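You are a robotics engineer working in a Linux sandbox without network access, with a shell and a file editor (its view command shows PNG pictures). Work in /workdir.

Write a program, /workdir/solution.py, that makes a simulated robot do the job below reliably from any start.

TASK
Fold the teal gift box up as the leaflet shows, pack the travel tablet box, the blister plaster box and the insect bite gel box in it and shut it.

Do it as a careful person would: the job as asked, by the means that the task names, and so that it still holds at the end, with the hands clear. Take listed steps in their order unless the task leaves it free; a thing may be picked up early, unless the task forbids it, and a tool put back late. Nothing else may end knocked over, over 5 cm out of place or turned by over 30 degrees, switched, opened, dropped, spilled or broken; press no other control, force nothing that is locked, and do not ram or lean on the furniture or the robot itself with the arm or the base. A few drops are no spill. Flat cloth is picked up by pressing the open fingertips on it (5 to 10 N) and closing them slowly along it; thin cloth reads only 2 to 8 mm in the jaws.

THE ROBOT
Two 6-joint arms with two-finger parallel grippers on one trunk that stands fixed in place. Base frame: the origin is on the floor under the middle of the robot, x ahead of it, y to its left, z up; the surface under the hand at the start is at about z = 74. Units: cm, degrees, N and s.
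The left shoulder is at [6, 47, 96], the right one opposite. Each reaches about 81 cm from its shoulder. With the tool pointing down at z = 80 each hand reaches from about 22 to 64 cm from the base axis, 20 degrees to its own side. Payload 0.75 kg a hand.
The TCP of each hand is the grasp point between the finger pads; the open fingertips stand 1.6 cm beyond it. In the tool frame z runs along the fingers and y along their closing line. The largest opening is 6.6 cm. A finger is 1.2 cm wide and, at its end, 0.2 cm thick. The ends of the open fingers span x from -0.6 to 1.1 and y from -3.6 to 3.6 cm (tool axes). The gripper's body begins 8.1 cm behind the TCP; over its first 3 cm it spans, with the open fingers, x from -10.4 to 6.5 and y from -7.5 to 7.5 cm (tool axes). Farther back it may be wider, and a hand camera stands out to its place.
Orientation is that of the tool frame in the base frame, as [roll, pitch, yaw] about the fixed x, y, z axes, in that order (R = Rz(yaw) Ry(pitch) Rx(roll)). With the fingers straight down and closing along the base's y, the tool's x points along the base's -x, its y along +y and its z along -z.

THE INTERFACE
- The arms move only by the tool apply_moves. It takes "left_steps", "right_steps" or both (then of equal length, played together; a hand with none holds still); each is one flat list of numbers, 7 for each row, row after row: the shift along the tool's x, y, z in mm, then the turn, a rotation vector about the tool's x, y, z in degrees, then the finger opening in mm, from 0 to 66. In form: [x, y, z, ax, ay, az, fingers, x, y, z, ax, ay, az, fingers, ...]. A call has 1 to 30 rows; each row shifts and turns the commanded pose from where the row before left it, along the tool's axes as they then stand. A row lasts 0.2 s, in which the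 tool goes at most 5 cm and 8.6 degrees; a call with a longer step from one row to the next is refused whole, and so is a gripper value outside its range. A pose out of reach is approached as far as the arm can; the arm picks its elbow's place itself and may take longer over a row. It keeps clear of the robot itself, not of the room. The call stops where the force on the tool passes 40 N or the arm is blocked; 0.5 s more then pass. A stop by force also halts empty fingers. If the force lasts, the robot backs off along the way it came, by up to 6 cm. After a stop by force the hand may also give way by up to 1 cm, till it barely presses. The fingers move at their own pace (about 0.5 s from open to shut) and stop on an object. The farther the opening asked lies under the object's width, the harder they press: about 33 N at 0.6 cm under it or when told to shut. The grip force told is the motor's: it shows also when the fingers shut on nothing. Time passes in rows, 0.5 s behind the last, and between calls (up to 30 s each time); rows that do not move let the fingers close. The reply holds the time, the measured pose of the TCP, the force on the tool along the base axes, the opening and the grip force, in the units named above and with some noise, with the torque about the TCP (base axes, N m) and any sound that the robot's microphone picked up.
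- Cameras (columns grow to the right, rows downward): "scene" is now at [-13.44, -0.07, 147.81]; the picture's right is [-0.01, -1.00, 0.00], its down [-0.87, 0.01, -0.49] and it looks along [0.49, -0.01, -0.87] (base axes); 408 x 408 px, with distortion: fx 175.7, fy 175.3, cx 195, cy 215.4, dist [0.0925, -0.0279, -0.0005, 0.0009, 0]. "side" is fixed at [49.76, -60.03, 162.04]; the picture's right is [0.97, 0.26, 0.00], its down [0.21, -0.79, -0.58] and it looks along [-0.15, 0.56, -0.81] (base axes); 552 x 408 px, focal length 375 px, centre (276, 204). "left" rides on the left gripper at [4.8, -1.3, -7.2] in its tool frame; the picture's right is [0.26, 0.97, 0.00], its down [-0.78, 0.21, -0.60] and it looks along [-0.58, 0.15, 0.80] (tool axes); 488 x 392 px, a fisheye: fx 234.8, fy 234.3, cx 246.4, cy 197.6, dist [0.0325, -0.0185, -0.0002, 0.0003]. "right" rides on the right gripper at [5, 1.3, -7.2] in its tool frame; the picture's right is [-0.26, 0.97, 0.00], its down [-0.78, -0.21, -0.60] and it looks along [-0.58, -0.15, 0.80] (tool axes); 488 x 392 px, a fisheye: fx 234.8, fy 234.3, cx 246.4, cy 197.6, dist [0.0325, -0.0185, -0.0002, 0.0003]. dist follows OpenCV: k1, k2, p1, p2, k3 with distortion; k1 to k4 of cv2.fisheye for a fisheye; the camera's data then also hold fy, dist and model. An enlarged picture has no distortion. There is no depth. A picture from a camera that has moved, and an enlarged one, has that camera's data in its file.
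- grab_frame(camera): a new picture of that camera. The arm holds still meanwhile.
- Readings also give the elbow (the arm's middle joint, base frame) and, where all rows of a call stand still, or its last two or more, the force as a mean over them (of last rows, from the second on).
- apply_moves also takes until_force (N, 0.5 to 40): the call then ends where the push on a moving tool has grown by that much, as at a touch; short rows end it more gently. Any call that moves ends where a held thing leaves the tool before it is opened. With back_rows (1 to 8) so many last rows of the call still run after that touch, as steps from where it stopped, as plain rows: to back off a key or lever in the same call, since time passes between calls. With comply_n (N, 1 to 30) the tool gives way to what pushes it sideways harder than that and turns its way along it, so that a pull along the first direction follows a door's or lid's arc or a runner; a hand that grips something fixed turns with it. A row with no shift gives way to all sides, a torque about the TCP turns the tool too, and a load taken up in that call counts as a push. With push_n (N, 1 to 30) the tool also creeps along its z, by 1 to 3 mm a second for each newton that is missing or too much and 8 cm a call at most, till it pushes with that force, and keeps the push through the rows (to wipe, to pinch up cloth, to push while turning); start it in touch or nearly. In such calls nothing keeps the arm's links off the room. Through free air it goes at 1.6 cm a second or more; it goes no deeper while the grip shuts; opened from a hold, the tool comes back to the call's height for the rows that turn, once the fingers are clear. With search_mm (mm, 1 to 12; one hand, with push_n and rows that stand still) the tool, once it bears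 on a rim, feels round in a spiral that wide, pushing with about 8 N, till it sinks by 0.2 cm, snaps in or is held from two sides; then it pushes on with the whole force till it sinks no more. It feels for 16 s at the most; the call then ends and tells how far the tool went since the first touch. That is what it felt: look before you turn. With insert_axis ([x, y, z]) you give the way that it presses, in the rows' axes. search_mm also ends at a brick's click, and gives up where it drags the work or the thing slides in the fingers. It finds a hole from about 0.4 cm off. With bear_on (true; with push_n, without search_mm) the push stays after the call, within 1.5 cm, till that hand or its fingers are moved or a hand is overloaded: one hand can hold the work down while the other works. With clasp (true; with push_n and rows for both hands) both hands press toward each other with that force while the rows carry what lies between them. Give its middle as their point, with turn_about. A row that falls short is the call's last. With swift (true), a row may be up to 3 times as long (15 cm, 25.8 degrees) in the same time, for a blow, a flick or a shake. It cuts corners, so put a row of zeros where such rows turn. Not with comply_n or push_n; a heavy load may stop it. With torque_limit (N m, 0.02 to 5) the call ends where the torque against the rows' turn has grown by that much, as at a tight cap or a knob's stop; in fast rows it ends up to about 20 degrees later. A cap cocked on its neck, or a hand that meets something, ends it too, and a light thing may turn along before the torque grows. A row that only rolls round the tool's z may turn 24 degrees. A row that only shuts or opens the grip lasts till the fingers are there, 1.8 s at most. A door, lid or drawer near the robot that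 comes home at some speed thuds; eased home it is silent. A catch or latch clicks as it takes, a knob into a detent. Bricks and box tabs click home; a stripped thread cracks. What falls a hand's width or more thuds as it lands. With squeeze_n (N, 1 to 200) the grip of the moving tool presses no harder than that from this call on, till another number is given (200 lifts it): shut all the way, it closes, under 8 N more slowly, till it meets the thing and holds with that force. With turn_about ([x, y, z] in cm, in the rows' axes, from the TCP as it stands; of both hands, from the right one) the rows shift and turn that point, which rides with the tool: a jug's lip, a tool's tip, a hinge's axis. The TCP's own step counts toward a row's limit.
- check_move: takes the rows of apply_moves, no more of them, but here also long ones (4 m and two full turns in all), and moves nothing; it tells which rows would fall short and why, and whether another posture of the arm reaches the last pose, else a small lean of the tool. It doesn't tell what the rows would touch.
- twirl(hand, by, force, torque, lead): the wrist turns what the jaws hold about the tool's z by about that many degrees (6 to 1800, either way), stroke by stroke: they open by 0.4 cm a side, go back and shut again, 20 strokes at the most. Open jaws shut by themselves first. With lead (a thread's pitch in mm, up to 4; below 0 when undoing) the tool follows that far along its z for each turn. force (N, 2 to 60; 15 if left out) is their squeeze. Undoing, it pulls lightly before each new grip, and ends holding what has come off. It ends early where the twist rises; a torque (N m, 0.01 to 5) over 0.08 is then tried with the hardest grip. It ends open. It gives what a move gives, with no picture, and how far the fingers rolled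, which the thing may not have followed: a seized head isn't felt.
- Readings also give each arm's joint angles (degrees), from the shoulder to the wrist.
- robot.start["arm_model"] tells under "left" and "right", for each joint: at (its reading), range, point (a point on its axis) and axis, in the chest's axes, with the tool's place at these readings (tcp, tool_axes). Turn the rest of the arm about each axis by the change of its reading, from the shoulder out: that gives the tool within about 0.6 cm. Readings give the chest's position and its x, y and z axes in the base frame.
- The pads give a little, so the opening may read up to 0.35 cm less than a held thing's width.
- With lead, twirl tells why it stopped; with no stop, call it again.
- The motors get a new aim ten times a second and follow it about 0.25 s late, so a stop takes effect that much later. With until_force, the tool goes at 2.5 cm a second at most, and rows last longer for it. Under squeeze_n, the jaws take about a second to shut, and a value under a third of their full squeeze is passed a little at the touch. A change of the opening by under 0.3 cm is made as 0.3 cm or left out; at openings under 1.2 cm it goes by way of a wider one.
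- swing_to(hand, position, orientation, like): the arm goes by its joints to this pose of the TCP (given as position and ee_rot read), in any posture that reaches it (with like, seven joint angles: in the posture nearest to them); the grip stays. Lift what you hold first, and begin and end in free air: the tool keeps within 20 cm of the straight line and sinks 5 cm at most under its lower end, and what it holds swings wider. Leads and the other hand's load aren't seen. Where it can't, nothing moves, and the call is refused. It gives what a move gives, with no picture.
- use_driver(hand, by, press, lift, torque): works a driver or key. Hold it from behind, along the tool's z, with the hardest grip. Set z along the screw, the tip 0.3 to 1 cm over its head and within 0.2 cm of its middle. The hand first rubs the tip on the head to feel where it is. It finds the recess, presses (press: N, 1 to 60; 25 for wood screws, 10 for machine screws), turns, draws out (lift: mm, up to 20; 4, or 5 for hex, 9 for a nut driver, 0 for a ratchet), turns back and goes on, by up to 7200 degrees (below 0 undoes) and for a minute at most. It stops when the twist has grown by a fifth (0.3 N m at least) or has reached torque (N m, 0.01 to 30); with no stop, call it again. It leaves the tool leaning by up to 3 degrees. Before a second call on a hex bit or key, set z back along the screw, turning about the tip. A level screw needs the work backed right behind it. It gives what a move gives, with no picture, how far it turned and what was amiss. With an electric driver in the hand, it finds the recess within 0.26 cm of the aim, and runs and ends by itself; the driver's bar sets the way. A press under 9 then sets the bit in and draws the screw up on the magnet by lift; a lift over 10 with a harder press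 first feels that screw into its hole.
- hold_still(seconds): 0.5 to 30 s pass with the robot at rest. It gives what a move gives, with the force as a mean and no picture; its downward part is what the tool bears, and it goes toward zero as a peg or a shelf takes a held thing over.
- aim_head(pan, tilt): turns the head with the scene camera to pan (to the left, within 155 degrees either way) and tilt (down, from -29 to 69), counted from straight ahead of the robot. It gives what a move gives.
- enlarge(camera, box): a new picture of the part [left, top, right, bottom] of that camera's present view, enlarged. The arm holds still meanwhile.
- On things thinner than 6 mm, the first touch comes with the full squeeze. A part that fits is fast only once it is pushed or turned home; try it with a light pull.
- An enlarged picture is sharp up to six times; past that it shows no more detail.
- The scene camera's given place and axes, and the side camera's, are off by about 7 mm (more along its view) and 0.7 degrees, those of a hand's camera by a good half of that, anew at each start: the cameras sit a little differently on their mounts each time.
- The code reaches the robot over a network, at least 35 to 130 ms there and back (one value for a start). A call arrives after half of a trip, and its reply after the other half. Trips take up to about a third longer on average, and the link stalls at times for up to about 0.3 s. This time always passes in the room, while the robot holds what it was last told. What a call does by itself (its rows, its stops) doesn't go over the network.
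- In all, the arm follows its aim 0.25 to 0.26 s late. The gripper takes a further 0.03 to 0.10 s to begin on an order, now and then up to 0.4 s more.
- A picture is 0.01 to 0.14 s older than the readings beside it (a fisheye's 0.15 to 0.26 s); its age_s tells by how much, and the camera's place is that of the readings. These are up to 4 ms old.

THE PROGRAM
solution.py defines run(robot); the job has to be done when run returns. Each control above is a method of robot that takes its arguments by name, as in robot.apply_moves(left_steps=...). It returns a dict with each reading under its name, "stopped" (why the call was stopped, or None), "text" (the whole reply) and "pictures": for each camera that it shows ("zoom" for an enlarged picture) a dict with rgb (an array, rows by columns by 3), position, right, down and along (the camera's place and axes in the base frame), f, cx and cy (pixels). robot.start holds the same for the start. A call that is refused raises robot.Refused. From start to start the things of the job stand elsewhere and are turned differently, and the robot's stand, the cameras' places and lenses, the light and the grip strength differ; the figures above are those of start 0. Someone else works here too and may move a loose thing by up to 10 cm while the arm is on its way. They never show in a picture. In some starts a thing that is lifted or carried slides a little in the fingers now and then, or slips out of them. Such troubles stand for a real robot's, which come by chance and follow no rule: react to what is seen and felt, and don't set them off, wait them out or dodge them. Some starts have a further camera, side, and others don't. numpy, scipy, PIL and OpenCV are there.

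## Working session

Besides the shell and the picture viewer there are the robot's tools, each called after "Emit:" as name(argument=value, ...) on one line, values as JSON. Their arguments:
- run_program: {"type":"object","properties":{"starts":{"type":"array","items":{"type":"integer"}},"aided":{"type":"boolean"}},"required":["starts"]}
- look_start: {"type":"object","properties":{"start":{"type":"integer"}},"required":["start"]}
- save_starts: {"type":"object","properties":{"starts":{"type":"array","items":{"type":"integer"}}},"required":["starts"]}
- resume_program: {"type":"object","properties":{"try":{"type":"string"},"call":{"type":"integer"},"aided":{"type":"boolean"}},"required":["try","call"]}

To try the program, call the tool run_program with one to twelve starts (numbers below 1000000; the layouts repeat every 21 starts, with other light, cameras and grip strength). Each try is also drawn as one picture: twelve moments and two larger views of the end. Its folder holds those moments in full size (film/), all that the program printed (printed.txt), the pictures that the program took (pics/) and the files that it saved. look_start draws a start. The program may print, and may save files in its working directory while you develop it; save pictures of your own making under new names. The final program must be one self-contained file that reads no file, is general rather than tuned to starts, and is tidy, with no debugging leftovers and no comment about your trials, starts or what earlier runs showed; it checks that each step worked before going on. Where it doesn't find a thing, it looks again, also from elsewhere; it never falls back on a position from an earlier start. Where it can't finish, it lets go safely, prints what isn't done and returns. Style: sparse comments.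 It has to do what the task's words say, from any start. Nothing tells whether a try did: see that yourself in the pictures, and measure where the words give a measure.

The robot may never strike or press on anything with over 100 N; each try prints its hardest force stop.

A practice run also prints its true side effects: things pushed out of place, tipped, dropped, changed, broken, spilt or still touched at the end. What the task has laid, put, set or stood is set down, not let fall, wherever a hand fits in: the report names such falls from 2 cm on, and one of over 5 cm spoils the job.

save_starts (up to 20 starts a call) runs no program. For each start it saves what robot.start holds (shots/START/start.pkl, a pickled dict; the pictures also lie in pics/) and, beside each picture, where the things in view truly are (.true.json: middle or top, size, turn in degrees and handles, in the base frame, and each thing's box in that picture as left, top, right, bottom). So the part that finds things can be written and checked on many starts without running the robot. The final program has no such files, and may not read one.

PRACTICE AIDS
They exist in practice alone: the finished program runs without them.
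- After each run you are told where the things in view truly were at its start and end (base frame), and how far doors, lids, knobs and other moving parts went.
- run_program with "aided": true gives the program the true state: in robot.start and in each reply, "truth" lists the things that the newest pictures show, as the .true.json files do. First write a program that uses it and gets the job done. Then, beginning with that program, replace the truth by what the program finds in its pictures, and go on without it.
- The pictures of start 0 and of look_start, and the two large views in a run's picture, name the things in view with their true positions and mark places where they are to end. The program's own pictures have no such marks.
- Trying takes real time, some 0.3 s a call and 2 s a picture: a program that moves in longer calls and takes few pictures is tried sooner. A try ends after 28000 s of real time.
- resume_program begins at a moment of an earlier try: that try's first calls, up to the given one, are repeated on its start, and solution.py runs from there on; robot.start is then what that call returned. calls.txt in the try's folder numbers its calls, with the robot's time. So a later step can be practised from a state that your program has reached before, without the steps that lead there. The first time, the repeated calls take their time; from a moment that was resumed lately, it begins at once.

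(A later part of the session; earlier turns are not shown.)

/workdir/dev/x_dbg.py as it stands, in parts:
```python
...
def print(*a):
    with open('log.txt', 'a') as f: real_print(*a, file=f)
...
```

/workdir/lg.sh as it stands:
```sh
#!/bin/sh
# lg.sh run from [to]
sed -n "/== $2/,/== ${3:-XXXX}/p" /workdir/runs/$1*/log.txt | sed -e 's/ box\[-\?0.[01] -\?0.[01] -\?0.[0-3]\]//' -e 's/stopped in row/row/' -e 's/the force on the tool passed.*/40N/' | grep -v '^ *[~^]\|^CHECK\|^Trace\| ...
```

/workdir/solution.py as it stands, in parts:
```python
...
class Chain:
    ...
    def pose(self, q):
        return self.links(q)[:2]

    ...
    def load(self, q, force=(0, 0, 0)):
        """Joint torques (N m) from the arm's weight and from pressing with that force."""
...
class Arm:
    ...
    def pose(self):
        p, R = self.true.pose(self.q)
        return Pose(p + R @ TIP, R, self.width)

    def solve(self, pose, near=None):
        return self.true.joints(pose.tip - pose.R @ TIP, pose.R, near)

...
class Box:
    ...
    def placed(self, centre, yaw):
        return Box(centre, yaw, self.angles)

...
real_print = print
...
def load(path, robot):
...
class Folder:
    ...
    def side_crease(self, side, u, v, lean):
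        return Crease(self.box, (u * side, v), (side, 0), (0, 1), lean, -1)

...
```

Emit:
run_program(starts=[0,4,10,11], aided=true)

```text
start 0: the program ran to its end; ended at 454 s after 250 calls; force stops 0; side effects: travel box is still touched; picture: runs/059_start0/film.png
truly, at the start (base frame, cm): teal gift box middle [38.7, 1.0, 74.1], turned 152.0 degrees; travel tablet box middle [56.6, 23.7, 74.9], turned -24.0 degrees; teal gift box inside top [38.7, 0.9, 74.3], turned 152.0 degrees; blister plaster box middle [52.3, 39.0, 74.8], turned 78.0 degrees; insect bite gel box middle [39.5, -39.9, 75.0], turned -15.0 degrees; teal gift box back wall middle [34.1, -7.9, 74.1], turned to -0.0 degrees (shut 90.0, open 0.0); teal gift box lid middle [29.6, -16.3, 74.1], turned to -0.0 degrees (shut 90.0, open 0.0); teal gift box left back ear middle [43.9, -13.0, 74.1], turned to 0.0 degrees (shut 90.0, open 0.0); teal gift box right front ear middle [33.7, 15.2, 74.1], turned to -0.0 degrees (shut 90.0, open 0.0); teal gift box right back ear middle [24.3, -2.7, 74.1], turned to 0.0 degrees (shut 90.0, open 0.0); teal gift box left lid wing middle [38.3, -21.3, 74.1], turned to 0.0 degrees (shut 90.0, open 0.0); teal gift box right lid wing middle [20.6, -11.9, 74.1], turned to 0.0 degrees (shut 90.0, open 0.0); teal gift box left side middle [48.5, -4.1, 74.1], turned to 0.0 degrees (shut 90.0, open 0.0); teal gift box inner wall middle [46.0, 14.8, 74.1], turned to -0.0 degrees (shut 90.0, open 0.0); teal gift box right side middle [28.9, 6.2, 74.1], turned to 0.0 degrees (shut 90.0, open 0.0); teal gift box wall top middle [44.7, 12.4, 74.1], turned to -0.0 degrees (shut 90.0, open 0.0)
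truly, at the end (base frame, cm): teal gift box middle [41.6, -6.9, 74.1], turned 175.0 degrees; travel tablet box middle [59.9, 30.0, 74.9], turned 0.0 degrees; teal gift box inside top [41.6, -7.1, 74.3], turned 175.0 degrees; blister plaster box middle [52.3, 39.0, 74.8], turned 78.0 degrees; insect bite gel box middle [50.2, -43.7, 75.0], turned 0.0 degrees; teal gift box front wall middle [42.5, 3.1, 74.2], turned to 0.0 degrees (shut 90.0, open 0.0); teal gift box wall top middle [42.8, 5.8, 74.2], turned to 0.1 degrees (shut 90.0, open 0.0); teal gift box left side middle [52.7, -7.9, 74.2], turned to 0.1 degrees (shut 90.0, open 0.0); teal gift box right side middle [30.6, -5.9, 74.2], turned to 0.0 degrees (shut 90.0, open 0.0); teal gift box inner wall middle [43.0, 8.5, 74.2], turned to -0.0 degrees (shut 90.0, open 0.0); teal gift box left front ear middle [53.6, 2.3, 74.2], turned to 0.0 degrees (shut 90.0, open 0.0); teal gift box back wall middle [40.7, -17.0, 74.1], turned to 0.0 degrees (shut 90.0, open 0.0); teal gift box right front ear middle [31.6, 4.3, 74.2], turned to 0.0 degrees (shut 90.0, open 0.0); teal gift box left back ear middle [51.7, -17.9, 74.2], turned to 0.0 degrees (shut 90.0, open 0.0); teal gift box right back ear middle [29.7, -15.9, 74.2], turned to 0.0 degrees (shut 90.0, open 0.0); teal gift box lid middle [39.9, -26.5, 74.1], turned to -0.0 degrees (shut 90.0, open 0.0)
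truly, parts that move: teal gift box back wall turns from 90 (shut) to 0 (open) degrees: -0 at the start, -0 to -0 on the way, 0 at the end; teal gift box lid turns from 90 (shut) to 0 (open) degrees: -0 at the start, -0 to -0 on the way, -0 at the end; teal gift box left back ear turns from 90 (shut) to 0 (open) degrees: 0 at the start, 0 to 0 on the way, 0 at the end; teal gift box right front ear turns from 90 (shut) to 0 (open) degrees: -0 at the start, -0 to -0 on the way, 0 at the end; teal gift box right back ear turns from 90 (shut) to 0 (open) degrees: 0 at the start, 0 to 0 on the way, 0 at the end; teal gift box left lid wing turns from 90 (shut) to 0 (open) degrees: 0 at the start, 0 to 0.1 on the way, 0.1 at the end; teal gift box right lid wing turns from 90 (shut) to 0 (open) degrees: 0 at the start, 0 to 0.1 on the way, 0.1 at the end; teal gift box left side turns from 90 (shut) to 0 (open) degrees: 0 at the start, 0 to 14.6 on the way, 0.1 at the end
fold_sides <run_path>.Failed: folding a side up
{'FW': 0, 'WT': 0, 'IW': 0, 'BW': 0, 'LID': 0, 'FL': 0, 's-': 1, 'e--': -5, 'e-+': 0, 'w-': 0, 's+': -1, 'e+-': 0, 'e++': 2, 'w+': 0, 'T': 0} calls 250

start 4: the program ran to its end; ended at 473 s after 270 calls; force stops 0; side effects: travel box is still touched; picture: runs/059_start4/film.png
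truly, at the start (base frame, cm): teal gift box middle [48.9, 2.4, 74.1], turned 177.0 degrees; travel tablet box middle [44.0, 29.1, 74.9], turned 67.0 degrees; teal gift box inside top [48.9, 2.3, 74.3], turned 177.0 degrees; blister plaster box middle [67.9, 20.1, 74.8], turned 62.0 degrees; insect bite gel box middle [49.2, -40.9, 75.0], turned -48.0 degrees; teal gift box right lid wing middle [38.0, -17.0, 74.1], turned to 0.0 degrees (shut 90.0, open 0.0); teal gift box right back ear middle [37.5, -7.1, 74.1], turned to 0.0 degrees (shut 90.0, open 0.0); teal gift box lid middle [48.0, -17.2, 74.1], turned to 0.0 degrees (shut 90.0, open 0.0); teal gift box back wall middle [48.5, -7.6, 74.1], turned to -0.0 degrees (shut 90.0, open 0.0); teal gift box right side middle [37.9, 3.0, 74.1], turned to 0.0 degrees (shut 90.0, open 0.0); teal gift box right front ear middle [38.4, 13.2, 74.1], turned to -0.0 degrees (shut 90.0, open 0.0); teal gift box lid flap middle [47.6, -26.3, 74.1], turned to 0.0 degrees (shut 90.0, open 0.0); teal gift box left lid wing middle [58.1, -17.9, 74.1], turned to 0.0 degrees (shut 90.0, open 0.0); teal gift box left back ear middle [59.5, -8.1, 74.1], turned to 0.0 degrees (shut 90.0, open 0.0); teal gift box front wall middle [49.4, 12.5, 74.1], turned to -0.0 degrees (shut 90.0, open 0.0); teal gift box wall top middle [49.5, 15.2, 74.1], turned to -0.0 degrees (shut 90.0, open 0.0)
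truly, at the end (base frame, cm): teal gift box middle [43.9, -7.8, 74.1], turned 175.0 degrees; travel tablet box middle [44.8, 32.1, 74.9], turned 179.0 degrees; teal gift box inside top [43.9, -8.0, 74.3], turned 175.0 degrees; blister plaster box middle [56.5, 32.0, 74.8], turned 0.0 degrees; insect bite gel box middle [50.5, -44.0, 75.0], turned -1.0 degrees; teal gift box front wall middle [44.7, 2.2, 74.2], turned to 0.0 degrees (shut 90.0, open 0.0); teal gift box left side middle [52.6, -8.6, 76.6], turned to 88.0 degrees (shut 90.0, open 0.0); teal gift box wall top middle [45.0, 4.9, 74.2], turned to 0.1 degrees (shut 90.0, open 0.0); teal gift box left front ear middle [54.9, 1.1, 76.5], turned to -31.6 degrees (shut 90.0, open 0.0); teal gift box right side middle [32.8, -6.9, 74.2], turned to 0.0 degrees (shut 90.0, open 0.0); teal gift box inner wall middle [45.2, 7.6, 74.2], turned to -0.0 degrees (shut 90.0, open 0.0); teal gift box back wall middle [43.0, -17.9, 74.2], turned to 0.0 degrees (shut 90.0, open 0.0); teal gift box right front ear middle [33.7, 3.3, 74.2], turned to 0.0 degrees (shut 90.0, open 0.0); teal gift box left back ear middle [53.1, -18.3, 76.5], turned to -30.6 degrees (shut 90.0, open 0.0); teal gift box right back ear middle [32.0, -16.9, 74.2], turned to 0.0 degrees (shut 90.0, open 0.0); teal gift box lid middle [42.2, -27.4, 74.2], turned to -0.0 degrees (shut 90.0, open 0.0)
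truly, parts that move: teal gift box right lid wing turns from 90 (shut) to 0 (open) degrees: 0 at the start, 0 to 0.1 on the way, 0.1 at the end; teal gift box right back ear turns from 90 (shut) to 0 (open) degrees: 0 at the start, 0 to 0 on the way, 0 at the end; teal gift box lid turns from 90 (shut) to 0 (open) degrees: 0 at the start, 0 to 0 on the way, -0 at the end; teal gift box back wall turns from 90 (shut) to 0 (open) degrees: -0 at the start, -0 to -0 on the way, 0 at the end; teal gift box right side turns from 90 (shut) to 0 (open) degrees: 0 at the start, 0 to 0 on the way, 0 at the end; teal gift box right front ear turns from 90 (shut) to 0 (open) degrees: -0 at the start, -0 to -0 on the way, 0 at the end; teal gift box lid flap turns from 90 (shut) to 0 (open) degrees: 0 at the start, 0 to 0 on the way, 0 at the end; teal gift box left lid wing turns from 90 (shut) to 0 (open) degrees: 0 at the start, 0 to 0 on the way, 0 at the end
fold_sides <run_path>.Failed: folding a side up
{'FW': 0, 'WT': 0, 'IW': 0, 'BW': 0, 'LID': 0, 'FL': 0, 's-': -4, 'e--': 30, 'e-+': 30, 'w-': 0, 's+': -3, 'e+-': 4, 'e++': 6, 'w+': 0, 'T': 0} calls 270

start 10: the program ran to its end; ended at 393 s after 213 calls; force stops 0; side effects: travel box is still touched; picture: runs/059_start10/film.png
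truly, at the start (base frame, cm): teal gift box middle [48.0, -17.0, 74.1], turned -4.0 degrees; travel tablet box middle [30.6, 6.5, 74.9], turned -72.0 degrees; teal gift box inside top [48.0, -16.9, 74.3], turned -4.0 degrees; blister plaster box middle [54.8, 25.5, 74.8], turned -36.0 degrees; insect bite gel box middle [42.1, -48.4, 75.0], turned -82.0 degrees; teal gift box inner wall middle [47.0, -32.5, 74.1], turned to 0.0 degrees (shut 90.0, open 0.0); teal gift box wall top middle [47.2, -29.8, 74.1], turned to -0.0 degrees (shut 90.0, open 0.0); teal gift box front wall middle [47.3, -27.1, 74.1], turned to -0.0 degrees (shut 90.0, open 0.0); teal gift box left front ear middle [36.3, -26.5, 74.1], turned to -0.0 degrees (shut 90.0, open 0.0); teal gift box right front ear middle [58.4, -28.0, 74.1], turned to -0.0 degrees (shut 90.0, open 0.0); teal gift box left side middle [37.0, -16.3, 74.1], turned to 0.0 degrees (shut 90.0, open 0.0); teal gift box right side middle [59.1, -17.8, 74.1], turned to 0.0 degrees (shut 90.0, open 0.0); teal gift box left lid wing middle [39.3, 3.5, 74.1], turned to 0.0 degrees (shut 90.0, open 0.0); teal gift box left back ear middle [37.7, -6.3, 74.1], turned to 0.0 degrees (shut 90.0, open 0.0); teal gift box back wall middle [48.7, -7.0, 74.1], turned to -0.0 degrees (shut 90.0, open 0.0); teal gift box lid middle [49.3, 2.5, 74.1], turned to 0.0 degrees (shut 90.0, open 0.0)
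truly, at the end (base frame, cm): teal gift box middle [42.0, 6.6, 74.1], turned 5.0 degrees; travel tablet box middle [50.6, 43.7, 74.9], turned 0.0 degrees; teal gift box inside top [42.0, 6.8, 74.3], turned 5.0 degrees; blister plaster box middle [64.5, 35.7, 74.8], turned 0.0 degrees; insect bite gel box middle [42.1, -48.4, 75.0], turned -82.0 degrees; teal gift box front wall middle [42.8, -3.4, 74.2], turned to 0.0 degrees (shut 90.0, open 0.0); teal gift box wall top middle [43.0, -6.1, 74.2], turned to 0.1 degrees (shut 90.0, open 0.0); teal gift box right side middle [53.1, 7.5, 74.2], turned to 1.7 degrees (shut 90.0, open 0.0); teal gift box left side middle [31.0, 5.8, 74.2], turned to 0.0 degrees (shut 90.0, open 0.0); teal gift box inner wall middle [43.3, -8.8, 74.2], turned to -0.0 degrees (shut 90.0, open 0.0); teal gift box right front ear middle [53.9, -2.7, 74.2], turned to 0.0 degrees (shut 90.0, open 0.0); teal gift box back wall middle [41.2, 16.7, 74.2], turned to 0.0 degrees (shut 90.0, open 0.0); teal gift box left front ear middle [31.8, -4.4, 74.2], turned to 0.0 degrees (shut 90.0, open 0.0); teal gift box right back ear middle [52.2, 17.5, 74.2], turned to -0.0 degrees (shut 90.0, open 0.0); teal gift box left back ear middle [30.2, 15.8, 74.2], turned to 0.0 degrees (shut 90.0, open 0.0); teal gift box lid middle [40.5, 26.2, 74.2], turned to -0.0 degrees (shut 90.0, open 0.0)
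truly, parts that move: teal gift box inner wall turns from 90 (shut) to 0 (open) degrees: 0 at the start, 0 to 0 on the way, -0 at the end; teal gift box wall top turns from 90 (shut) to 0 (open) degrees: -0 at the start, -0 to 0.1 on the way, 0.1 at the end; teal gift box front wall turns from 90 (shut) to 0 (open) degrees: -0 at the start, -0 to -0 on the way, 0 at the end; teal gift box left front ear turns from 90 (shut) to 0 (open) degrees: -0 at the start, -0 to -0 on the way, 0 at the end; teal gift box right front ear turns from 90 (shut) to 0 (open) degrees: -0 at the start, -0 to -0 on the way, 0 at the end; teal gift box left side turns from 90 (shut) to 0 (open) degrees: 0 at the start, 0 to 0 on the way, 0 at the end; teal gift box right side turns from 90 (shut) to 0 (open) degrees: 0 at the start, 0 to 16.4 on the way, 1.7 at the end; teal gift box left lid wing turns from 90 (shut) to 0 (open) degrees: 0 at the start, 0 to 0.1 on the way, 0.1 at the end
fold_sides <run_path>.Failed: folding a side up
{'FW': 0, 'WT': 0, 'IW': 0, 'BW': 0, 'LID': 0, 'FL': 0, 's-': 79, 'e--': -5, 'e-+': 3, 'w-': 0, 's+': -2, 'e+-': 0, 'e++': 3, 'w+': 0, 'T': 0} calls 213

start 11: the program ran to its end; ended at 476 s after 251 calls; force stops 0; side effects: travel box is still touched; picture: runs/059_start11/film.png
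truly, at the start (base frame, cm): teal gift box middle [44.7, 2.2, 74.1], turned 150.0 degrees; travel tablet box middle [41.5, 29.5, 74.9], turned -120.0 degrees; teal gift box inside top [44.6, 2.1, 74.3], turned 150.0 degrees; blister plaster box middle [56.2, 25.4, 74.8], turned 54.0 degrees; insect bite gel box middle [48.9, -33.2, 75.0], turned 56.0 degrees; teal gift box right front ear middle [40.2, 16.6, 74.1], turned to -0.0 degrees (shut 90.0, open 0.0); teal gift box right side middle [35.1, 7.7, 74.1], turned to 0.0 degrees (shut 90.0, open 0.0); teal gift box right lid wing middle [26.0, -10.1, 74.1], turned to 0.0 degrees (shut 90.0, open 0.0); teal gift box right back ear middle [30.1, -1.0, 74.1], turned to 0.0 degrees (shut 90.0, open 0.0); teal gift box lid middle [34.9, -14.8, 74.1], turned to -0.0 degrees (shut 90.0, open 0.0); teal gift box back wall middle [39.7, -6.5, 74.1], turned to -0.0 degrees (shut 90.0, open 0.0); teal gift box front wall middle [49.7, 11.0, 74.1], turned to -0.0 degrees (shut 90.0, open 0.0); teal gift box lid flap middle [30.4, -22.7, 74.1], turned to 0.0 degrees (shut 90.0, open 0.0); teal gift box wall top middle [51.0, 13.3, 74.1], turned to -0.0 degrees (shut 90.0, open 0.0); teal gift box inner wall middle [52.4, 15.7, 74.1], turned to -0.0 degrees (shut 90.0, open 0.0); teal gift box left lid wing middle [43.4, -20.1, 74.1], turned to 0.0 degrees (shut 90.0, open 0.0)
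truly, at the end (base frame, cm): teal gift box middle [42.3, -6.9, 74.1], turned 174.0 degrees; travel tablet box middle [40.8, 30.1, 74.9], turned 179.0 degrees; teal gift box inside top [42.3, -7.0, 74.3], turned 174.0 degrees; blister plaster box middle [56.7, 30.2, 74.8], turned 0.0 degrees; insect bite gel box middle [52.5, -44.1, 75.0], turned 0.0 degrees; teal gift box front wall middle [43.3, 3.2, 74.2], turned to 0.1 degrees (shut 90.0, open 0.0); teal gift box wall top middle [43.6, 5.9, 74.2], turned to 0.1 degrees (shut 90.0, open 0.0); teal gift box left side middle [53.3, -8.0, 74.3], turned to 4.5 degrees (shut 90.0, open 0.0); teal gift box right side middle [31.3, -5.8, 74.2], turned to 0.0 degrees (shut 90.0, open 0.0); teal gift box inner wall middle [43.8, 8.6, 74.2], turned to -0.0 degrees (shut 90.0, open 0.0); teal gift box left front ear middle [54.3, 2.2, 74.3], turned to 0.0 degrees (shut 90.0, open 0.0); teal gift box back wall middle [41.3, -16.9, 74.2], turned to 0.0 degrees (shut 90.0, open 0.0); teal gift box right front ear middle [32.3, 4.4, 74.2], turned to 0.0 degrees (shut 90.0, open 0.0); teal gift box left back ear middle [52.3, -17.9, 74.3], turned to -0.0 degrees (shut 90.0, open 0.0); teal gift box right back ear middle [30.3, -15.7, 74.2], turned to 0.0 degrees (shut 90.0, open 0.0); teal gift box lid middle [40.3, -26.4, 74.2], turned to -0.0 degrees (shut 90.0, open 0.0)
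truly, parts that move: teal gift box right front ear turns from 90 (shut) to 0 (open) degrees: -0 at the start, -0 to -0 on the way, 0 at the end; teal gift box right side turns from 90 (shut) to 0 (open) degrees: 0 at the start, 0 to 0 on the way, 0 at the end; teal gift box right lid wing turns from 90 (shut) to 0 (open) degrees: 0 at the start, 0 to 0 on the way, 0 at the end; teal gift box right back ear turns from 90 (shut) to 0 (open) degrees: 0 at the start, 0 to 0 on the way, 0 at the end; teal gift box lid turns from 90 (shut) to 0 (open) degrees: -0 at the start, -0 to -0 on the way, -0 at the end; teal gift box back wall turns from 90 (shut) to 0 (open) degrees: -0 at the start, -0 to -0 on the way, 0 at the end; teal gift box front wall turns from 90 (shut) to 0 (open) degrees: -0 at the start, -0 to 0.1 on the way, 0.1 at the end; teal gift box lid flap turns from 90 (shut) to 0 (open) degrees: 0 at the start, 0 to 0 on the way, 0 at the end
fold_sides <run_path>.Failed: folding a side up
{'FW': 0, 'WT': 0, 'IW': 0, 'BW': 0, 'LID': 0, 'FL': 0, 's-': 5, 'e--': 0, 'e-+': 0, 'w-': 0, 's+': -1, 'e+-': 0, 'e++': 3, 'w+': 0, 'T': 0} calls 251
```

```bash
cd /workdir; ./lg.sh 059_start0 centre_blank | head -60; echo; ./lg.sh 059_start4 fold_sides | head -90
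```

```text
== centre_blank
look6  mv[-0.6 -1.9 -10.9] 
look8  mv[-0.5 -0.5 -4.1] 
look10  mv[-0.2 -0.1 -1.7] 
== fold_sides
look11 e--=-10/0 
close     (-1.02,0.41)(5.55,0.13) w=6.44 g=0 F=[10  4  7]
close     (-1.01,0.38)(5.12,0.12) w=6.0 g=0 F=[19 10  7]
close     (-0.92,0.40)(5.04,0.19) w=5.82 g=7 F=[24 13  5]
prised    (-0.50,0.37)(4.61,1.36) w=5.06 g=0 F=[16  8 10]
STOP a pose is out of reach of the right arm 
look12 e--=-10/0 
close     (-1.30,0.39)(5.35,0.12) w=6.51 g=0 F=[15  8  6]
close     (-1.28,0.38)(5.06,0.14) w=6.21 g=4 F=[23 11  6]
close     (-1.12,0.39)(5.07,0.17) w=6.05 g=8 F=[24 11  4]
prised   LS=0 (-0.69,0.40)(4.60,1.38) w=5.24 g=0 F=[16  8  8]
STOP a pose is out of reach of the right arm 
look13 e--=-10/0 
close     (-1.11,0.38)(5.42,0.10) w=6.39 g=0 F=[21 10  6]
close     (-1.09,0.39)(5.07,0.16) w=6.03 g=1 F=[22 13  5]
close     (-0.92,0.37)(5.06,0.18) w=5.84 g=8 F=[23 12  5]
prised   LS=0 (-0.54,0.38)(4.58,1.38) w=5.08 g=0 F=[16  7 10]
STOP a pose is out of reach of the right arm 
look14 e--=-9/0 
close     (-1.18,0.38)(5.48,0.12) w=6.53 g=0 F=[20  9  7]
close     (-1.22,0.37)(5.08,0.14) w=6.16 g=1 F=[21 11  6]
close     (-1.02,0.44)(5.05,0.25) w=5.93 g=6 F=[17  7  3]
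prised   LS=0 box[0.2 -0.2 -1.1] (-0.60,0.38)(4.59,1.37) w=5.15 g=0 F=[15  7  9]
STOP a pose is out of reach of the right arm  box[0.2 -0.2 -1.1]
look15 e--=-9/0 
close     (-1.11,0.37)(5.33,0.12) w=6.3 g=0 F=[20  9  8]
close     (-1.12,0.38)(5.07,0.16) w=6.05 g=4 F=[22 12  6]
close     (-0.95,0.39)(5.08,0.20) w=5.89 g=8 F=[24 11  5]
prised   LS=0 (-0.56,0.37)(4.61,1.35) w=5.13 g=0 F=[18  9  7]
STOP a pose is out of reach of the right arm 
look16 e--=-6/0 
close     (-1.21,0.39)(5.20,0.11) w=6.28 g=0 F=[19 10  5]
close     (-1.16,0.39)(5.07,0.16) w=6.1 g=6 F=[23 12  5]
prised    box[0.2 -0.2 -1.0] (-0.71,0.39)(4.63,1.37) w=5.29 g=0 F=[16  7  9]
STOP a pose is out of reach of the right arm  box[0.2 -0.2 -1.0]
look17 e--=-6/0 
look18 e--=-5/0 
close     (-1.22,0.38)(5.28,0.11) w=6.37 g=0 F=[18  9  8]
close     (-1.22,0.36)(5.06,0.14) w=6.14 g=6 F=[24 12  4]
prised    (-0.68,0.38)(4.64,1.37) w=5.27 g=0 F=[17  8  8]
STOP a pose is out of reach of the right arm 
look19 e--=-5/0 
look20 e--=-5/0 
close     (-1.19,0.41)(5.31,0.13) w=6.37 g=0 F=[21 10  6]
close     (-1.21,0.39)(5.06,0.15) w=6.14 g=6 F=[15  7  6]
prised   LS=15 (-0.72,0.41)(4.91,1.43) w=5.59 g=8 F=[17  8  8]
STOP a pose is out of reach of the right arm 
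look21 e--=-5/0 
  File "solution.py", line 1057, in run_from
  File "solution.py", line 1711, in fold_sides
  File "solution.py", line 1595, in until
<run_path>.Failed: folding a side up


== fold_sides
look9  ERR[-0.4 -0.1 -0.3] 
close     box[-0.4 -0.1 -0.3] (-1.77,0.34)(4.80,0.10) w=6.43 g=0 F=[21 10  6]
close    LS=1 box[-0.3 -0.0 -0.7] (-1.75,0.34)(4.66,0.15) w=6.27 g=5 F=[23 12  5]
close     box[-0.3 -0.0 -0.8] (-1.77,0.31)(4.63,0.11) w=6.26 g=10 F=[16  7 11]
prised   LS=16 box[-0.3 -0.0 -0.9] (-1.45,0.36)(4.41,1.44) w=5.82 g=9 F=[20 10  6]
prised   LS=39 box[-0.1 0.0 -1.6] (-0.24,0.47)(3.48,3.37) w=4.58 g=4 F=[10  8  6]
look10 s-=17/15 ERR[-0.4 -0.1 -0.2] mv[0.2 0.1 -1.4] 
feel -0.08 LS=15 box[-0.3 -0.1 -0.4]
pushed   LS=136 lbe=-2 lfe=-2 box[-0.1 0.0 -1.4] (-8.50,3.06)(-2.36,2.58) w=6.02 g=3 F=[21  8  0]
bear 136 LS=138 lbe=-7 lfe=-7 box[-0.1 0.0 -1.4] (-8.50,2.76)(-2.45,2.48) w=5.92 g=1 F=[16  7  5]
bear 138 LS=140 lbe=-10 lfe=-10 box[-0.1 0.0 -1.4] (-8.57,2.70)(-2.54,2.42) w=5.9 g=0 F=[-2 -5 14]
bear 140 LS=144 lbe=-19 lfe=-19 box[-0.1 0.0 -1.4] (-8.77,2.47)(-2.68,2.19) w=5.95 g=2 F=[16  6 17]
bear 145 LS=147 lbe=-28 lfe=-28 box[-0.1 0.0 -1.4] (-8.89,2.35)(-2.78,2.07) w=5.98 g=2 F=[13  5 19]
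bear 148 lbe=-30 lfe=-30 box[-0.1 0.0 -1.4] (-8.81,2.34)(-2.79,2.07) w=5.89 g=0 F=[-11 -10  19]
bear 148 LS=149 lbe=-37 lfe=-37 box[-0.1 0.0 -1.5] (-8.90,2.23)(-2.86,1.95) w=5.92 g=2 F=[10  1 21]
bear 151 LS=156 lbe=-59 lfe=-59 box[-0.1 0.0 -1.5] (-9.08,1.93)(-3.00,1.64) w=5.95 g=1 F=[10  3 18]
look11 s-=-4/88 e--=-0/-32 e-+=29/-31 e++=5/0 ERR[-0.4 -0.1 -0.1] mv[0.2 0.1 -1.4] 
close    LS=88 lbe=-31 lfe=-32 box[-0.4 -0.1 -0.2] (-1.72,0.35)(4.78,0.11) w=6.37 g=0 F=[22 13  7]
close     box[-0.4 -0.1 -0.2] (-1.72,0.38)(4.31,0.16) w=5.89 g=0 F=[21 10  6]
close     box[-0.4 -0.1 -0.2] (-1.75,0.30)(3.77,0.08) w=5.39 g=0 F=[15  7  6]
close     box[-0.4 -0.1 -0.2] (-1.72,0.35)(3.27,0.13) w=4.86 g=0 F=[22 11  6]
close     box[-0.4 -0.1 -0.2] (-1.77,0.33)(2.75,0.12) w=4.38 g=0 F=[20 10  6]
prised    box[-0.4 -0.1 -0.3] (-1.92,0.36)(2.19,1.33) w=4.08 g=0 F=[20  9  6]
STOP a pose is out of reach of the right arm  box[-0.4 -0.1 -0.3]
look12 s-=-4/88 e--=0/-32 e-+=30/-31 e++=5/0 ERR[-0.4 -0.1 -0.1] 
close     box[-0.4 -0.1 -0.1] (-1.64,0.30)(4.87,0.06) w=6.37 g=0 F=[14  7  6]
close     box[-0.4 -0.1 -0.1] (-1.60,0.33)(4.41,0.12) w=5.87 g=0 F=[21 10  7]
close     box[-0.4 -0.1 -0.1] (-1.63,0.35)(3.86,0.11) w=5.36 g=0 F=[17  8  7]
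close     box[-0.4 -0.1 -0.1] (-1.61,0.33)(3.39,0.11) w=4.86 g=0 F=[20  8  6]
close     box[-0.4 -0.1 -0.1] (-1.64,0.30)(2.88,0.10) w=4.38 g=0 F=[21 11  6]
prised    box[-0.4 -0.0 -0.2] (-1.86,0.34)(2.24,1.32) w=4.08 g=0 F=[18 11  7]
STOP a pose is out of reach of the right arm  box[-0.4 -0.0 -0.2]
look13 s-=-4/88 e--=0/-32 e-+=29/-31 e++=6/0 ERR[-0.4 -0.1 -0.2] 
close     box[-0.4 -0.0 -0.1] (-1.59,0.33)(4.94,0.08) w=6.4 g=0 F=[22 10  5]
close     box[-0.4 -0.0 -0.1] (-1.63,0.30)(4.40,0.08) w=5.89 g=0 F=[23 11  6]
close     box[-0.4 -0.0 -0.1] (-1.57,0.33)(3.94,0.11) w=5.38 g=0 F=[21 11  5]
close     box[-0.4 -0.0 -0.1] (-1.66,0.32)(3.32,0.08) w=4.85 g=0 F=[23 12  6]
close     box[-0.4 -0.0 -0.1] (-1.63,0.34)(2.87,0.11) w=4.37 g=0 F=[20 10  7]
prised    box[-0.4 -0.1 -0.2] (-1.90,0.35)(2.23,1.33) w=4.1 g=0 F=[19  9  6]
STOP a pose is out of reach of the right arm  box[-0.4 -0.1 -0.2]
look14 s-=-4/88 e--=30/-32 e-+=29/-31 e++=6/0 ERR[-0.4 -0.1 -0.1] 
close     box[-0.4 -0.1 -0.1] (-1.61,0.33)(4.95,0.09) w=6.42 g=0 F=[21 10  6]
close     box[-0.4 -0.1 -0.1] (-1.59,0.32)(4.46,0.10) w=5.92 g=0 F=[22 11  6]
close     box[-0.4 -0.1 -0.1] (-1.75,0.31)(3.77,0.07) w=5.39 g=0 F=[22 11  6]
close     box[-0.4 -0.1 -0.1] (-1.77,0.31)(3.26,0.08) w=4.9 g=0 F=[21 11  6]
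close     box[-0.4 -0.1 -0.1] (-1.72,0.33)(2.81,0.14) w=4.4 g=0 F=[22 11  7]
prised    box[-0.3 -0.1 -0.3] (-1.88,0.34)(2.24,1.33) w=4.1 g=0 F=[19 10  7]
STOP a pose is out of reach of the right arm  box[-0.3 -0.1 -0.3]
look15 s-=-4/88 e--=30/-32 e-+=29/-31 e++=6/0 ERR[-0.3 -0.1 -0.3] 
close     box[-0.3 -0.1 -0.3] (-1.64,0.34)(5.02,0.09) w=6.53 g=0 F=[9 5 7]
close     box[-0.3 -0.1 -0.3] (-1.64,0.34)(4.53,0.13) w=6.03 g=0 F=[21 10  7]
close     box[-0.3 -0.1 -0.3] (-1.63,0.35)(4.01,0.13) w=5.5 g=0 F=[22 10  5]
close     box[-0.3 -0.1 -0.3] (-1.62,0.33)(3.51,0.13) w=4.99 g=0 F=[20 10  7]
close     box[-0.3 -0.1 -0.3] (-1.73,0.34)(2.90,0.12) w=4.5 g=0 F=[18  9  6]
prised    box[-0.3 -0.1 -0.3] (-1.82,0.35)(2.27,1.30) w=4.06 g=0 F=[15  7 10]
STOP a pose is out of reach of the right arm  box[-0.3 -0.1 -0.3]
look16 s-=-4/88 e--=30/-32 e-+=29/-31 e++=6/0 ERR[-0.4 -0.1 -0.0] 
close     box[-0.4 -0.1 -0.0] (-1.72,0.33)(4.78,0.09) w=6.37 g=0 F=[22  9  7]
close     box[-0.4 -0.1 -0.0] (-1.70,0.33)(4.33,0.10) w=5.9 g=0 F=[20  8  6]
close     box[-0.4 -0.1 -0.0] (-1.67,0.36)(3.88,0.14) w=5.41 g=0 F=[20  9  6]
close     box[-0.4 -0.1 -0.0] (-1.69,0.38)(3.38,0.19) w=4.93 g=0 F=[19  8  7]
close     box[-0.4 -0.1 -0.2] (-1.70,0.31)(2.86,0.10) w=4.43 g=0 F=[16  8 19]
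prised    box[-0.4 -0.1 -0.3] (-1.73,0.36)(2.43,1.34) w=4.14 g=0 F=[19 10  6]
STOP a pose is out of reach of the right arm  box[-0.4 -0.1 -0.3]
look17 s-=-4/88 e--=30/-32 e-+=30/-31 e++=6/0 ERR[-0.4 -0.1 -0.3] 
  File "solution.py", line 1057, in run_from
  File "solution.py", line 1711, in fold_sides
  File "solution.py", line 1595, in until
<run_path>.Failed: folding a side up
```

```bash
cd /workdir; for s in 4 10 11; do ./lg.sh 059_start$s centre_blank fold_sides; done; ./lg.sh 059_start10 fold_sides | head -24;  ./lg.sh 059_start11 fold_sides | head -24; grep -h "^cal\|^look4" runs/059_start*/log.txt; python3 - <<'E'
import sys,pickle
sys.path.insert(0,'.')
from solution import *
class R: 
    start=pickle.load(open('shots/0/start.pkl','rb')); Refused=Exception
job=load('059_start0/centre_blank',R())
for cx,cy in ((42,-7),(44.5,-8.1)):
  for yaw in (174,180,186):
    job.box=job.box.placed((cx,cy),yaw)
    for lean in (20,27,34):
        c=job.side_crease(-1,8.65,3.6,lean); o=''
        for t in (0,15,30,38,45):
            q=job.back.solve(c.pose((-0.5,0.3),t,5,-1)); o+=' '+(str(q[[1,3,4,5]].round()) if q is not None else 'None')
        real_print(cx,yaw,lean,o)
E
```

```text
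== centre_blank
look5  ERR[-0.4 -0.1 -0.4] 
look6  ERR[-0.4 -0.1 -0.2] mv[-1.1 -1.2 -2.9] 
look7  ERR[-0.4 -0.1 -0.2] 
look8  ERR[-0.4 -0.0 -0.1] mv[-0.3 -0.2 -1.1] 
== fold_sides
== centre_blank
look5  ERR[-0.3 -0.3 -0.1] 
look6  ERR[-0.3 -0.2 -0.3] mv[-1.3 -2.7 1.9] 
look7  ERR[-0.4 -0.2 -0.3] 
look8  ERR[-0.4 -0.2 -0.1] mv[-0.3 -0.4 0.9] 
== fold_sides
== centre_blank
look5  ERR[-0.6 -0.4 -0.5] 
look6  ERR[-0.6 -0.2 -0.4] mv[-1.5 -3.0 -13.4] 
look7  ERR[-0.5 -0.2 -0.3] 
look8  ERR[-0.6 -0.1 -0.5] mv[-0.6 -0.7 -5.3] 
look9  ERR[-0.6 -0.1 -0.6] 
look10  ERR[-0.6 -0.1 -0.4] mv[-0.2 -0.3 -1.7] 
== fold_sides
== fold_sides
look9 e--=-8/0 ERR[-0.3 -0.2 -0.3] 
close     box[-0.3 -0.2 -0.3] (-1.74,0.42)(4.85,0.19) w=6.45 g=0 F=[16 -8  4]
close     (-1.70,0.33)(4.68,0.10) w=6.24 g=6 F=[ 23 -11   4]
prised   RS=16 (-1.13,0.39)(4.53,1.45) w=5.62 g=8 F=[18 -7  8]
STOP a pose is out of reach of the left arm 
look10 e--=-7/0 ERR[-0.3 -0.2 -0.3] mv[0.2 0.1 1.1] 
close    RS=0 box[-0.3 -0.2 -0.2] (-1.59,0.40)(5.10,0.17) w=6.56 g=0 F=[12 -4  5]
close     box[-0.3 -0.2 -0.2] (-1.58,0.39)(4.77,0.18) w=6.21 g=1 F=[20 -9  6]
close     (-1.43,0.40)(4.73,0.18) w=6.02 g=7 F=[ 23 -10   4]
prised   RS=16 (-1.12,0.39)(4.54,1.47) w=5.62 g=8 F=[17 -7  8]
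STOP a pose is out of reach of the left arm 
look11 e--=-7/0 ERR[-0.3 -0.2 -0.2] 
close    RS=0 box[-0.3 -0.2 -0.3] (-1.69,0.36)(4.98,0.16) w=6.53 g=0 F=[19 -9  4]
close     (-1.67,0.36)(4.72,0.14) w=6.26 g=4 F=[ 24 -11   6]
close     (-1.54,0.42)(4.73,0.25) w=6.13 g=9 F=[22 -9  6]
prised   RS=16 (-1.03,0.41)(4.55,1.50) w=5.54 g=8 F=[19 -9  8]
STOP a pose is out of reach of the left arm 
look12 e--=-6/0 ERR[-0.3 -0.2 -0.3] 
close    RS=1 box[-0.3 -0.2 -0.3] (-1.80,0.40)(4.89,0.16) w=6.56 g=0 F=[16 -9  5]
close     (-1.74,0.39)(4.72,0.19) w=6.32 g=6 F=[ 21 -10   4]
prised   RS=16 (-1.19,0.40)(4.49,1.45) w=5.64 g=8 F=[18 -8  6]
STOP a pose is out of reach of the left arm 
look13 s-=79/2 e--=-5/0 ERR[-0.3 -0.2 -0.2] mv[0.2 0.1 1.1] 
== fold_sides
look11  ERR[-0.6 -0.0 -0.4] 
close     box[-0.6 -0.0 -0.6] (-1.70,0.36)(4.90,0.10) w=6.46 g=0 F=[20 11  7]
close     box[-0.6 -0.0 -0.6] (-1.70,0.37)(4.58,0.14) w=6.14 g=2 F=[22 12  5]
close     box[-0.5 -0.0 -1.0] (-1.67,0.36)(4.53,0.12) w=6.06 g=8 F=[24 12  4]
prised   LS=15 box[-0.5 -0.0 -1.2] (-1.27,0.40)(4.44,1.44) w=5.66 g=8 F=[17  8  9]
STOP a pose is out of reach of the right arm  box[-0.5 -0.0 -1.2]
look12  ERR[-0.5 -0.1 -0.5] 
close    LS=0 box[-0.5 -0.1 -0.4] (-1.74,0.36)(4.94,0.10) w=6.54 g=0 F=[21 10  6]
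close     box[-0.5 -0.1 -0.4] (-1.69,0.38)(4.60,0.16) w=6.16 g=0 F=[21 11  6]
close     box[-0.5 -0.1 -0.4] (-1.70,0.33)(4.51,0.11) w=6.08 g=7 F=[20  9  4]
prised   LS=16 box[-0.5 -0.1 -0.6] (-1.36,0.37)(4.39,1.43) w=5.7 g=8 F=[19 11  7]
STOP a pose is out of reach of the right arm  box[-0.5 -0.1 -0.6]
look13  ERR[-0.5 -0.1 -0.3] 
close    LS=0 box[-0.5 -0.1 -0.3] (-1.71,0.40)(4.94,0.14) w=6.52 g=0 F=[20 12  6]
close     box[-0.5 -0.1 -0.3] (-1.75,0.37)(4.54,0.14) w=6.16 g=1 F=[22 12  6]
close     box[-0.5 -0.1 -0.7] (-1.65,0.37)(4.56,0.20) w=6.08 g=8 F=[15  8  6]
prised   LS=16 box[-0.4 -0.0 -1.0] (-1.33,0.38)(4.38,1.47) w=5.68 g=7 F=[18  9  9]
STOP a pose is out of reach of the right arm  box[-0.4 -0.0 -1.0]
look14  ERR[-0.6 -0.1 -0.4] 
close    LS=1 box[-0.6 -0.1 -0.5] (-1.95,0.38)(4.74,0.11) w=6.55 g=0 F=[22 11  4]
close    LS=1 box[-0.5 -0.0 -0.9] (-1.96,0.35)(4.54,0.13) w=6.37 g=6 F=[24 12  5]
prised   LS=16 box[-0.4 0.0 -1.4] (-1.52,0.39)(4.35,1.45) w=5.83 g=8 F=[20 11  6]
STOP a pose is out of reach of the right arm  box[-0.4 0.0 -1.4]
cal [ 1.86 -0.09  0.  ] 0.13 [6, 6] [11, 12] [-0.34 -0.07  1.6 ] [ 0.28 -0.49 -0.41] edge 25.0 (np.float64(-64.5), np.float64(64.0))
look4  
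cal [-0.87 -0.55  0.  ] 0.06 [6, 6] [12, 11] [-1.23 -0.17  0.66] [-0.17  0.16 -0.05] edge 25.0 (np.float64(-68.5), np.float64(59.5))
look4  ERR[-0.3 -0.3 0.0] 
cal [-2.38  1.17  0.  ] -0.32 [6, 6] [11, 12] [-1.31  0.55 -0.08] [0.37 0.57 0.08] edge 29.5 (np.float64(-69.5), np.float64(59.0))
look4  ERR[-0.6 -0.4 -0.5] 
cal [-0.32  0.19  0.  ] -0.66 [6, 6] [12, 12] [-1.02  0.63 -0.78] [ 0.1  -0.53 -0.53] edge 35.0 (np.float64(-74.5), np.float64(54.0))
look4  ERR[-0.4 -0.1 -0.2] 
42 174 20  [ 52.  19.  49. 114.] [ 45.   9.  28. 119.] [ 42. -35.  11. 159.] [  41.  -98.   12. -138.] [  42. -123.   20. -115.]
42 174 27  [ 51.  30.  44. 103.] [44. 30. 24. 98.] [41. 47.  3. 76.] [  41. -158.   10.  -81.] [  42. -155.   20.  -85.]
42 174 34  [50. 43. 41. 90.] [45. 54. 23. 72.] [ 42. 116.  11.   5.] [ 42. 161.  16. -43.] [ 42. 178.  24. -61.]
42 180 20  [ 55.  19.  54. 110.] [ 47.  13.  32. 110.] [ 43. -11.  10. 130.] [  42. -101.    7. -141.] [  42. -135.   16. -108.]
42 180 27  [ 54.  29.  50. 100.] [47. 31. 28. 91.] [43. 57.  8. 61.] [ 42. 165.   8. -50.] [  42. -173.   17.  -73.]
42 180 34  [54. 40. 48. 89.] [47. 50. 29. 71.] [44. 95. 15. 21.] [ 43. 138.  16. -25.] [ 43. 161.  23. -50.]
42 186 20  [ 59.  18.  60. 106.] [ 49.  16.  36. 102.] [ 44.  10.  12. 104.] [  43.  -94.    2. -153.] [  43. -153.   12.  -95.]
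42 186 27  [58. 28. 56. 98.] [49. 32. 33. 86.] [44. 56. 13. 56.] [ 43. 124.   9. -14.] [ 43. 165.  16. -57.]
42 186 34  [58. 38. 54. 88.] [50. 47. 34. 70.] [45. 81. 19. 30.] [ 45. 117.  18.  -9.] [ 45. 143.  23. -38.]
44.5 174 20  [ 55.  18.  53. 113.] [ 48.  11.  31. 115.] [ 43. -22.  12. 144.] [  43.  -91.   10. -148.] [  43. -124.   17. -116.]
44.5 174 27  [ 54.  28.  48. 103.] [47. 29. 27. 97.] [43. 42.  6. 79.] [  43. -169.    7.  -72.] [  43. -161.   17.  -82.]
44.5 174 34  [53. 40. 45. 92.] [47. 50. 26. 75.] [44. 99. 12. 20.] [ 43. 149.  14. -33.] [ 43. 170.  22. -56.]
44.5 180 20  [ 59.  18.  59. 109.] [ 50.  14.  35. 107.] [ 45.  -1.  12. 118.] [  44.  -83.    5. -162.] [  44. -138.   13. -108.]
44.5 180 27  [ 58.  27.  54. 101.] [49. 30. 32. 91.] [45. 50. 11. 66.] [ 44. 140.   6. -26.] [  44. -182.   15.  -66.]
44.5 180 34  [57. 38. 52. 91.] [50. 47. 32. 73.] [46. 83. 17. 31.] [ 45. 125.  16. -14.] [ 45. 152.  21. -43.]
44.5 186 20  [ 64.  18.  65. 106.] [ 52.  16.  39. 100.] [46. 14. 15. 98.] [ 45.   3.   2. 108.] [  45. -161.    9.  -90.]
44.5 186 27  [62. 26. 61. 98.] [52. 30. 37. 86.] [46. 51. 16. 60.] [ 45. 102.   9.   6.] [ 45. 153.  14. -47.]
44.5 186 34  [62. 36. 59. 90.] [53. 44. 38. 72.] [48. 73. 22. 36.] [ 46. 105.  19.   1.] [ 46. 133.  22. -30.]
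```

```bash
cd /workdir; sed -n '205,240p' runs/059_start0/calls.txt | cut -c1-200; python3 - <<'E'
import pickle,glob
for f in sorted(glob.glob('/workdir/runs/059_start0/look*.pkl'))[9:]:
    d=pickle.load(open(f,'rb')); print(f[-10:], d['got'][0].round(2), round(d['got'][1],1))
E
```

```text
205 366.9 s apply_moves
206 370.4 s apply_moves
207 372.2 s apply_moves
208 374.0 s apply_moves
209 375.6 s apply_moves
210 377.0 s apply_moves
211 379.2 s apply_moves
212 382.6 s apply_moves
213 382.6 s enlarge
214 384.5 s apply_moves
215 389.1 s apply_moves
216 391.1 s apply_moves
217 392.1 s apply_moves
218 393.2 s apply_moves
219 394.1 s apply_moves
220 396.0 s apply_moves
221 397.6 s apply_moves
222 398.6 s apply_moves
223 401.3 s apply_moves
224 402.9 s apply_moves
225 405.1 s apply_moves
226 409.7 s apply_moves
227 409.8 s enlarge
228 411.6 s apply_moves
229 415.1 s apply_moves
230 416.9 s apply_moves
231 418.7 s apply_moves
232 420.3 s apply_moves
233 421.6 s apply_moves
234 423.9 s apply_moves
235 427.3 s apply_moves
236 427.5 s enlarge
237 429.3 s apply_moves
238 433.9 s apply_moves
239 435.9 s apply_moves
240 436.9 s apply_moves
look10.pkl [42.18 -6.9  74.  ] 178.3
look11.pkl [42.2 -6.9 74. ] 178.3
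look12.pkl [42.14 -6.93 74.  ] 178.0
look13.pkl [42.02 -7.   74.  ] 177.3
look14.pkl [41.93 -7.03 74.  ] 176.8
look15.pkl [41.77 -7.06 74.  ] 176.0
look16.pkl [41.71 -7.1  74.  ] 175.4
look17.pkl [41.55 -7.11 74.  ] 174.7
look18.pkl [41.73 -7.1  74.  ] 175.5
look19.pkl [41.65 -7.13 74.  ] 174.8
look20.pkl [41.77 -7.1  74.  ] 175.7
look21.pkl [41.66 -7.13 74.  ] 175.1
```

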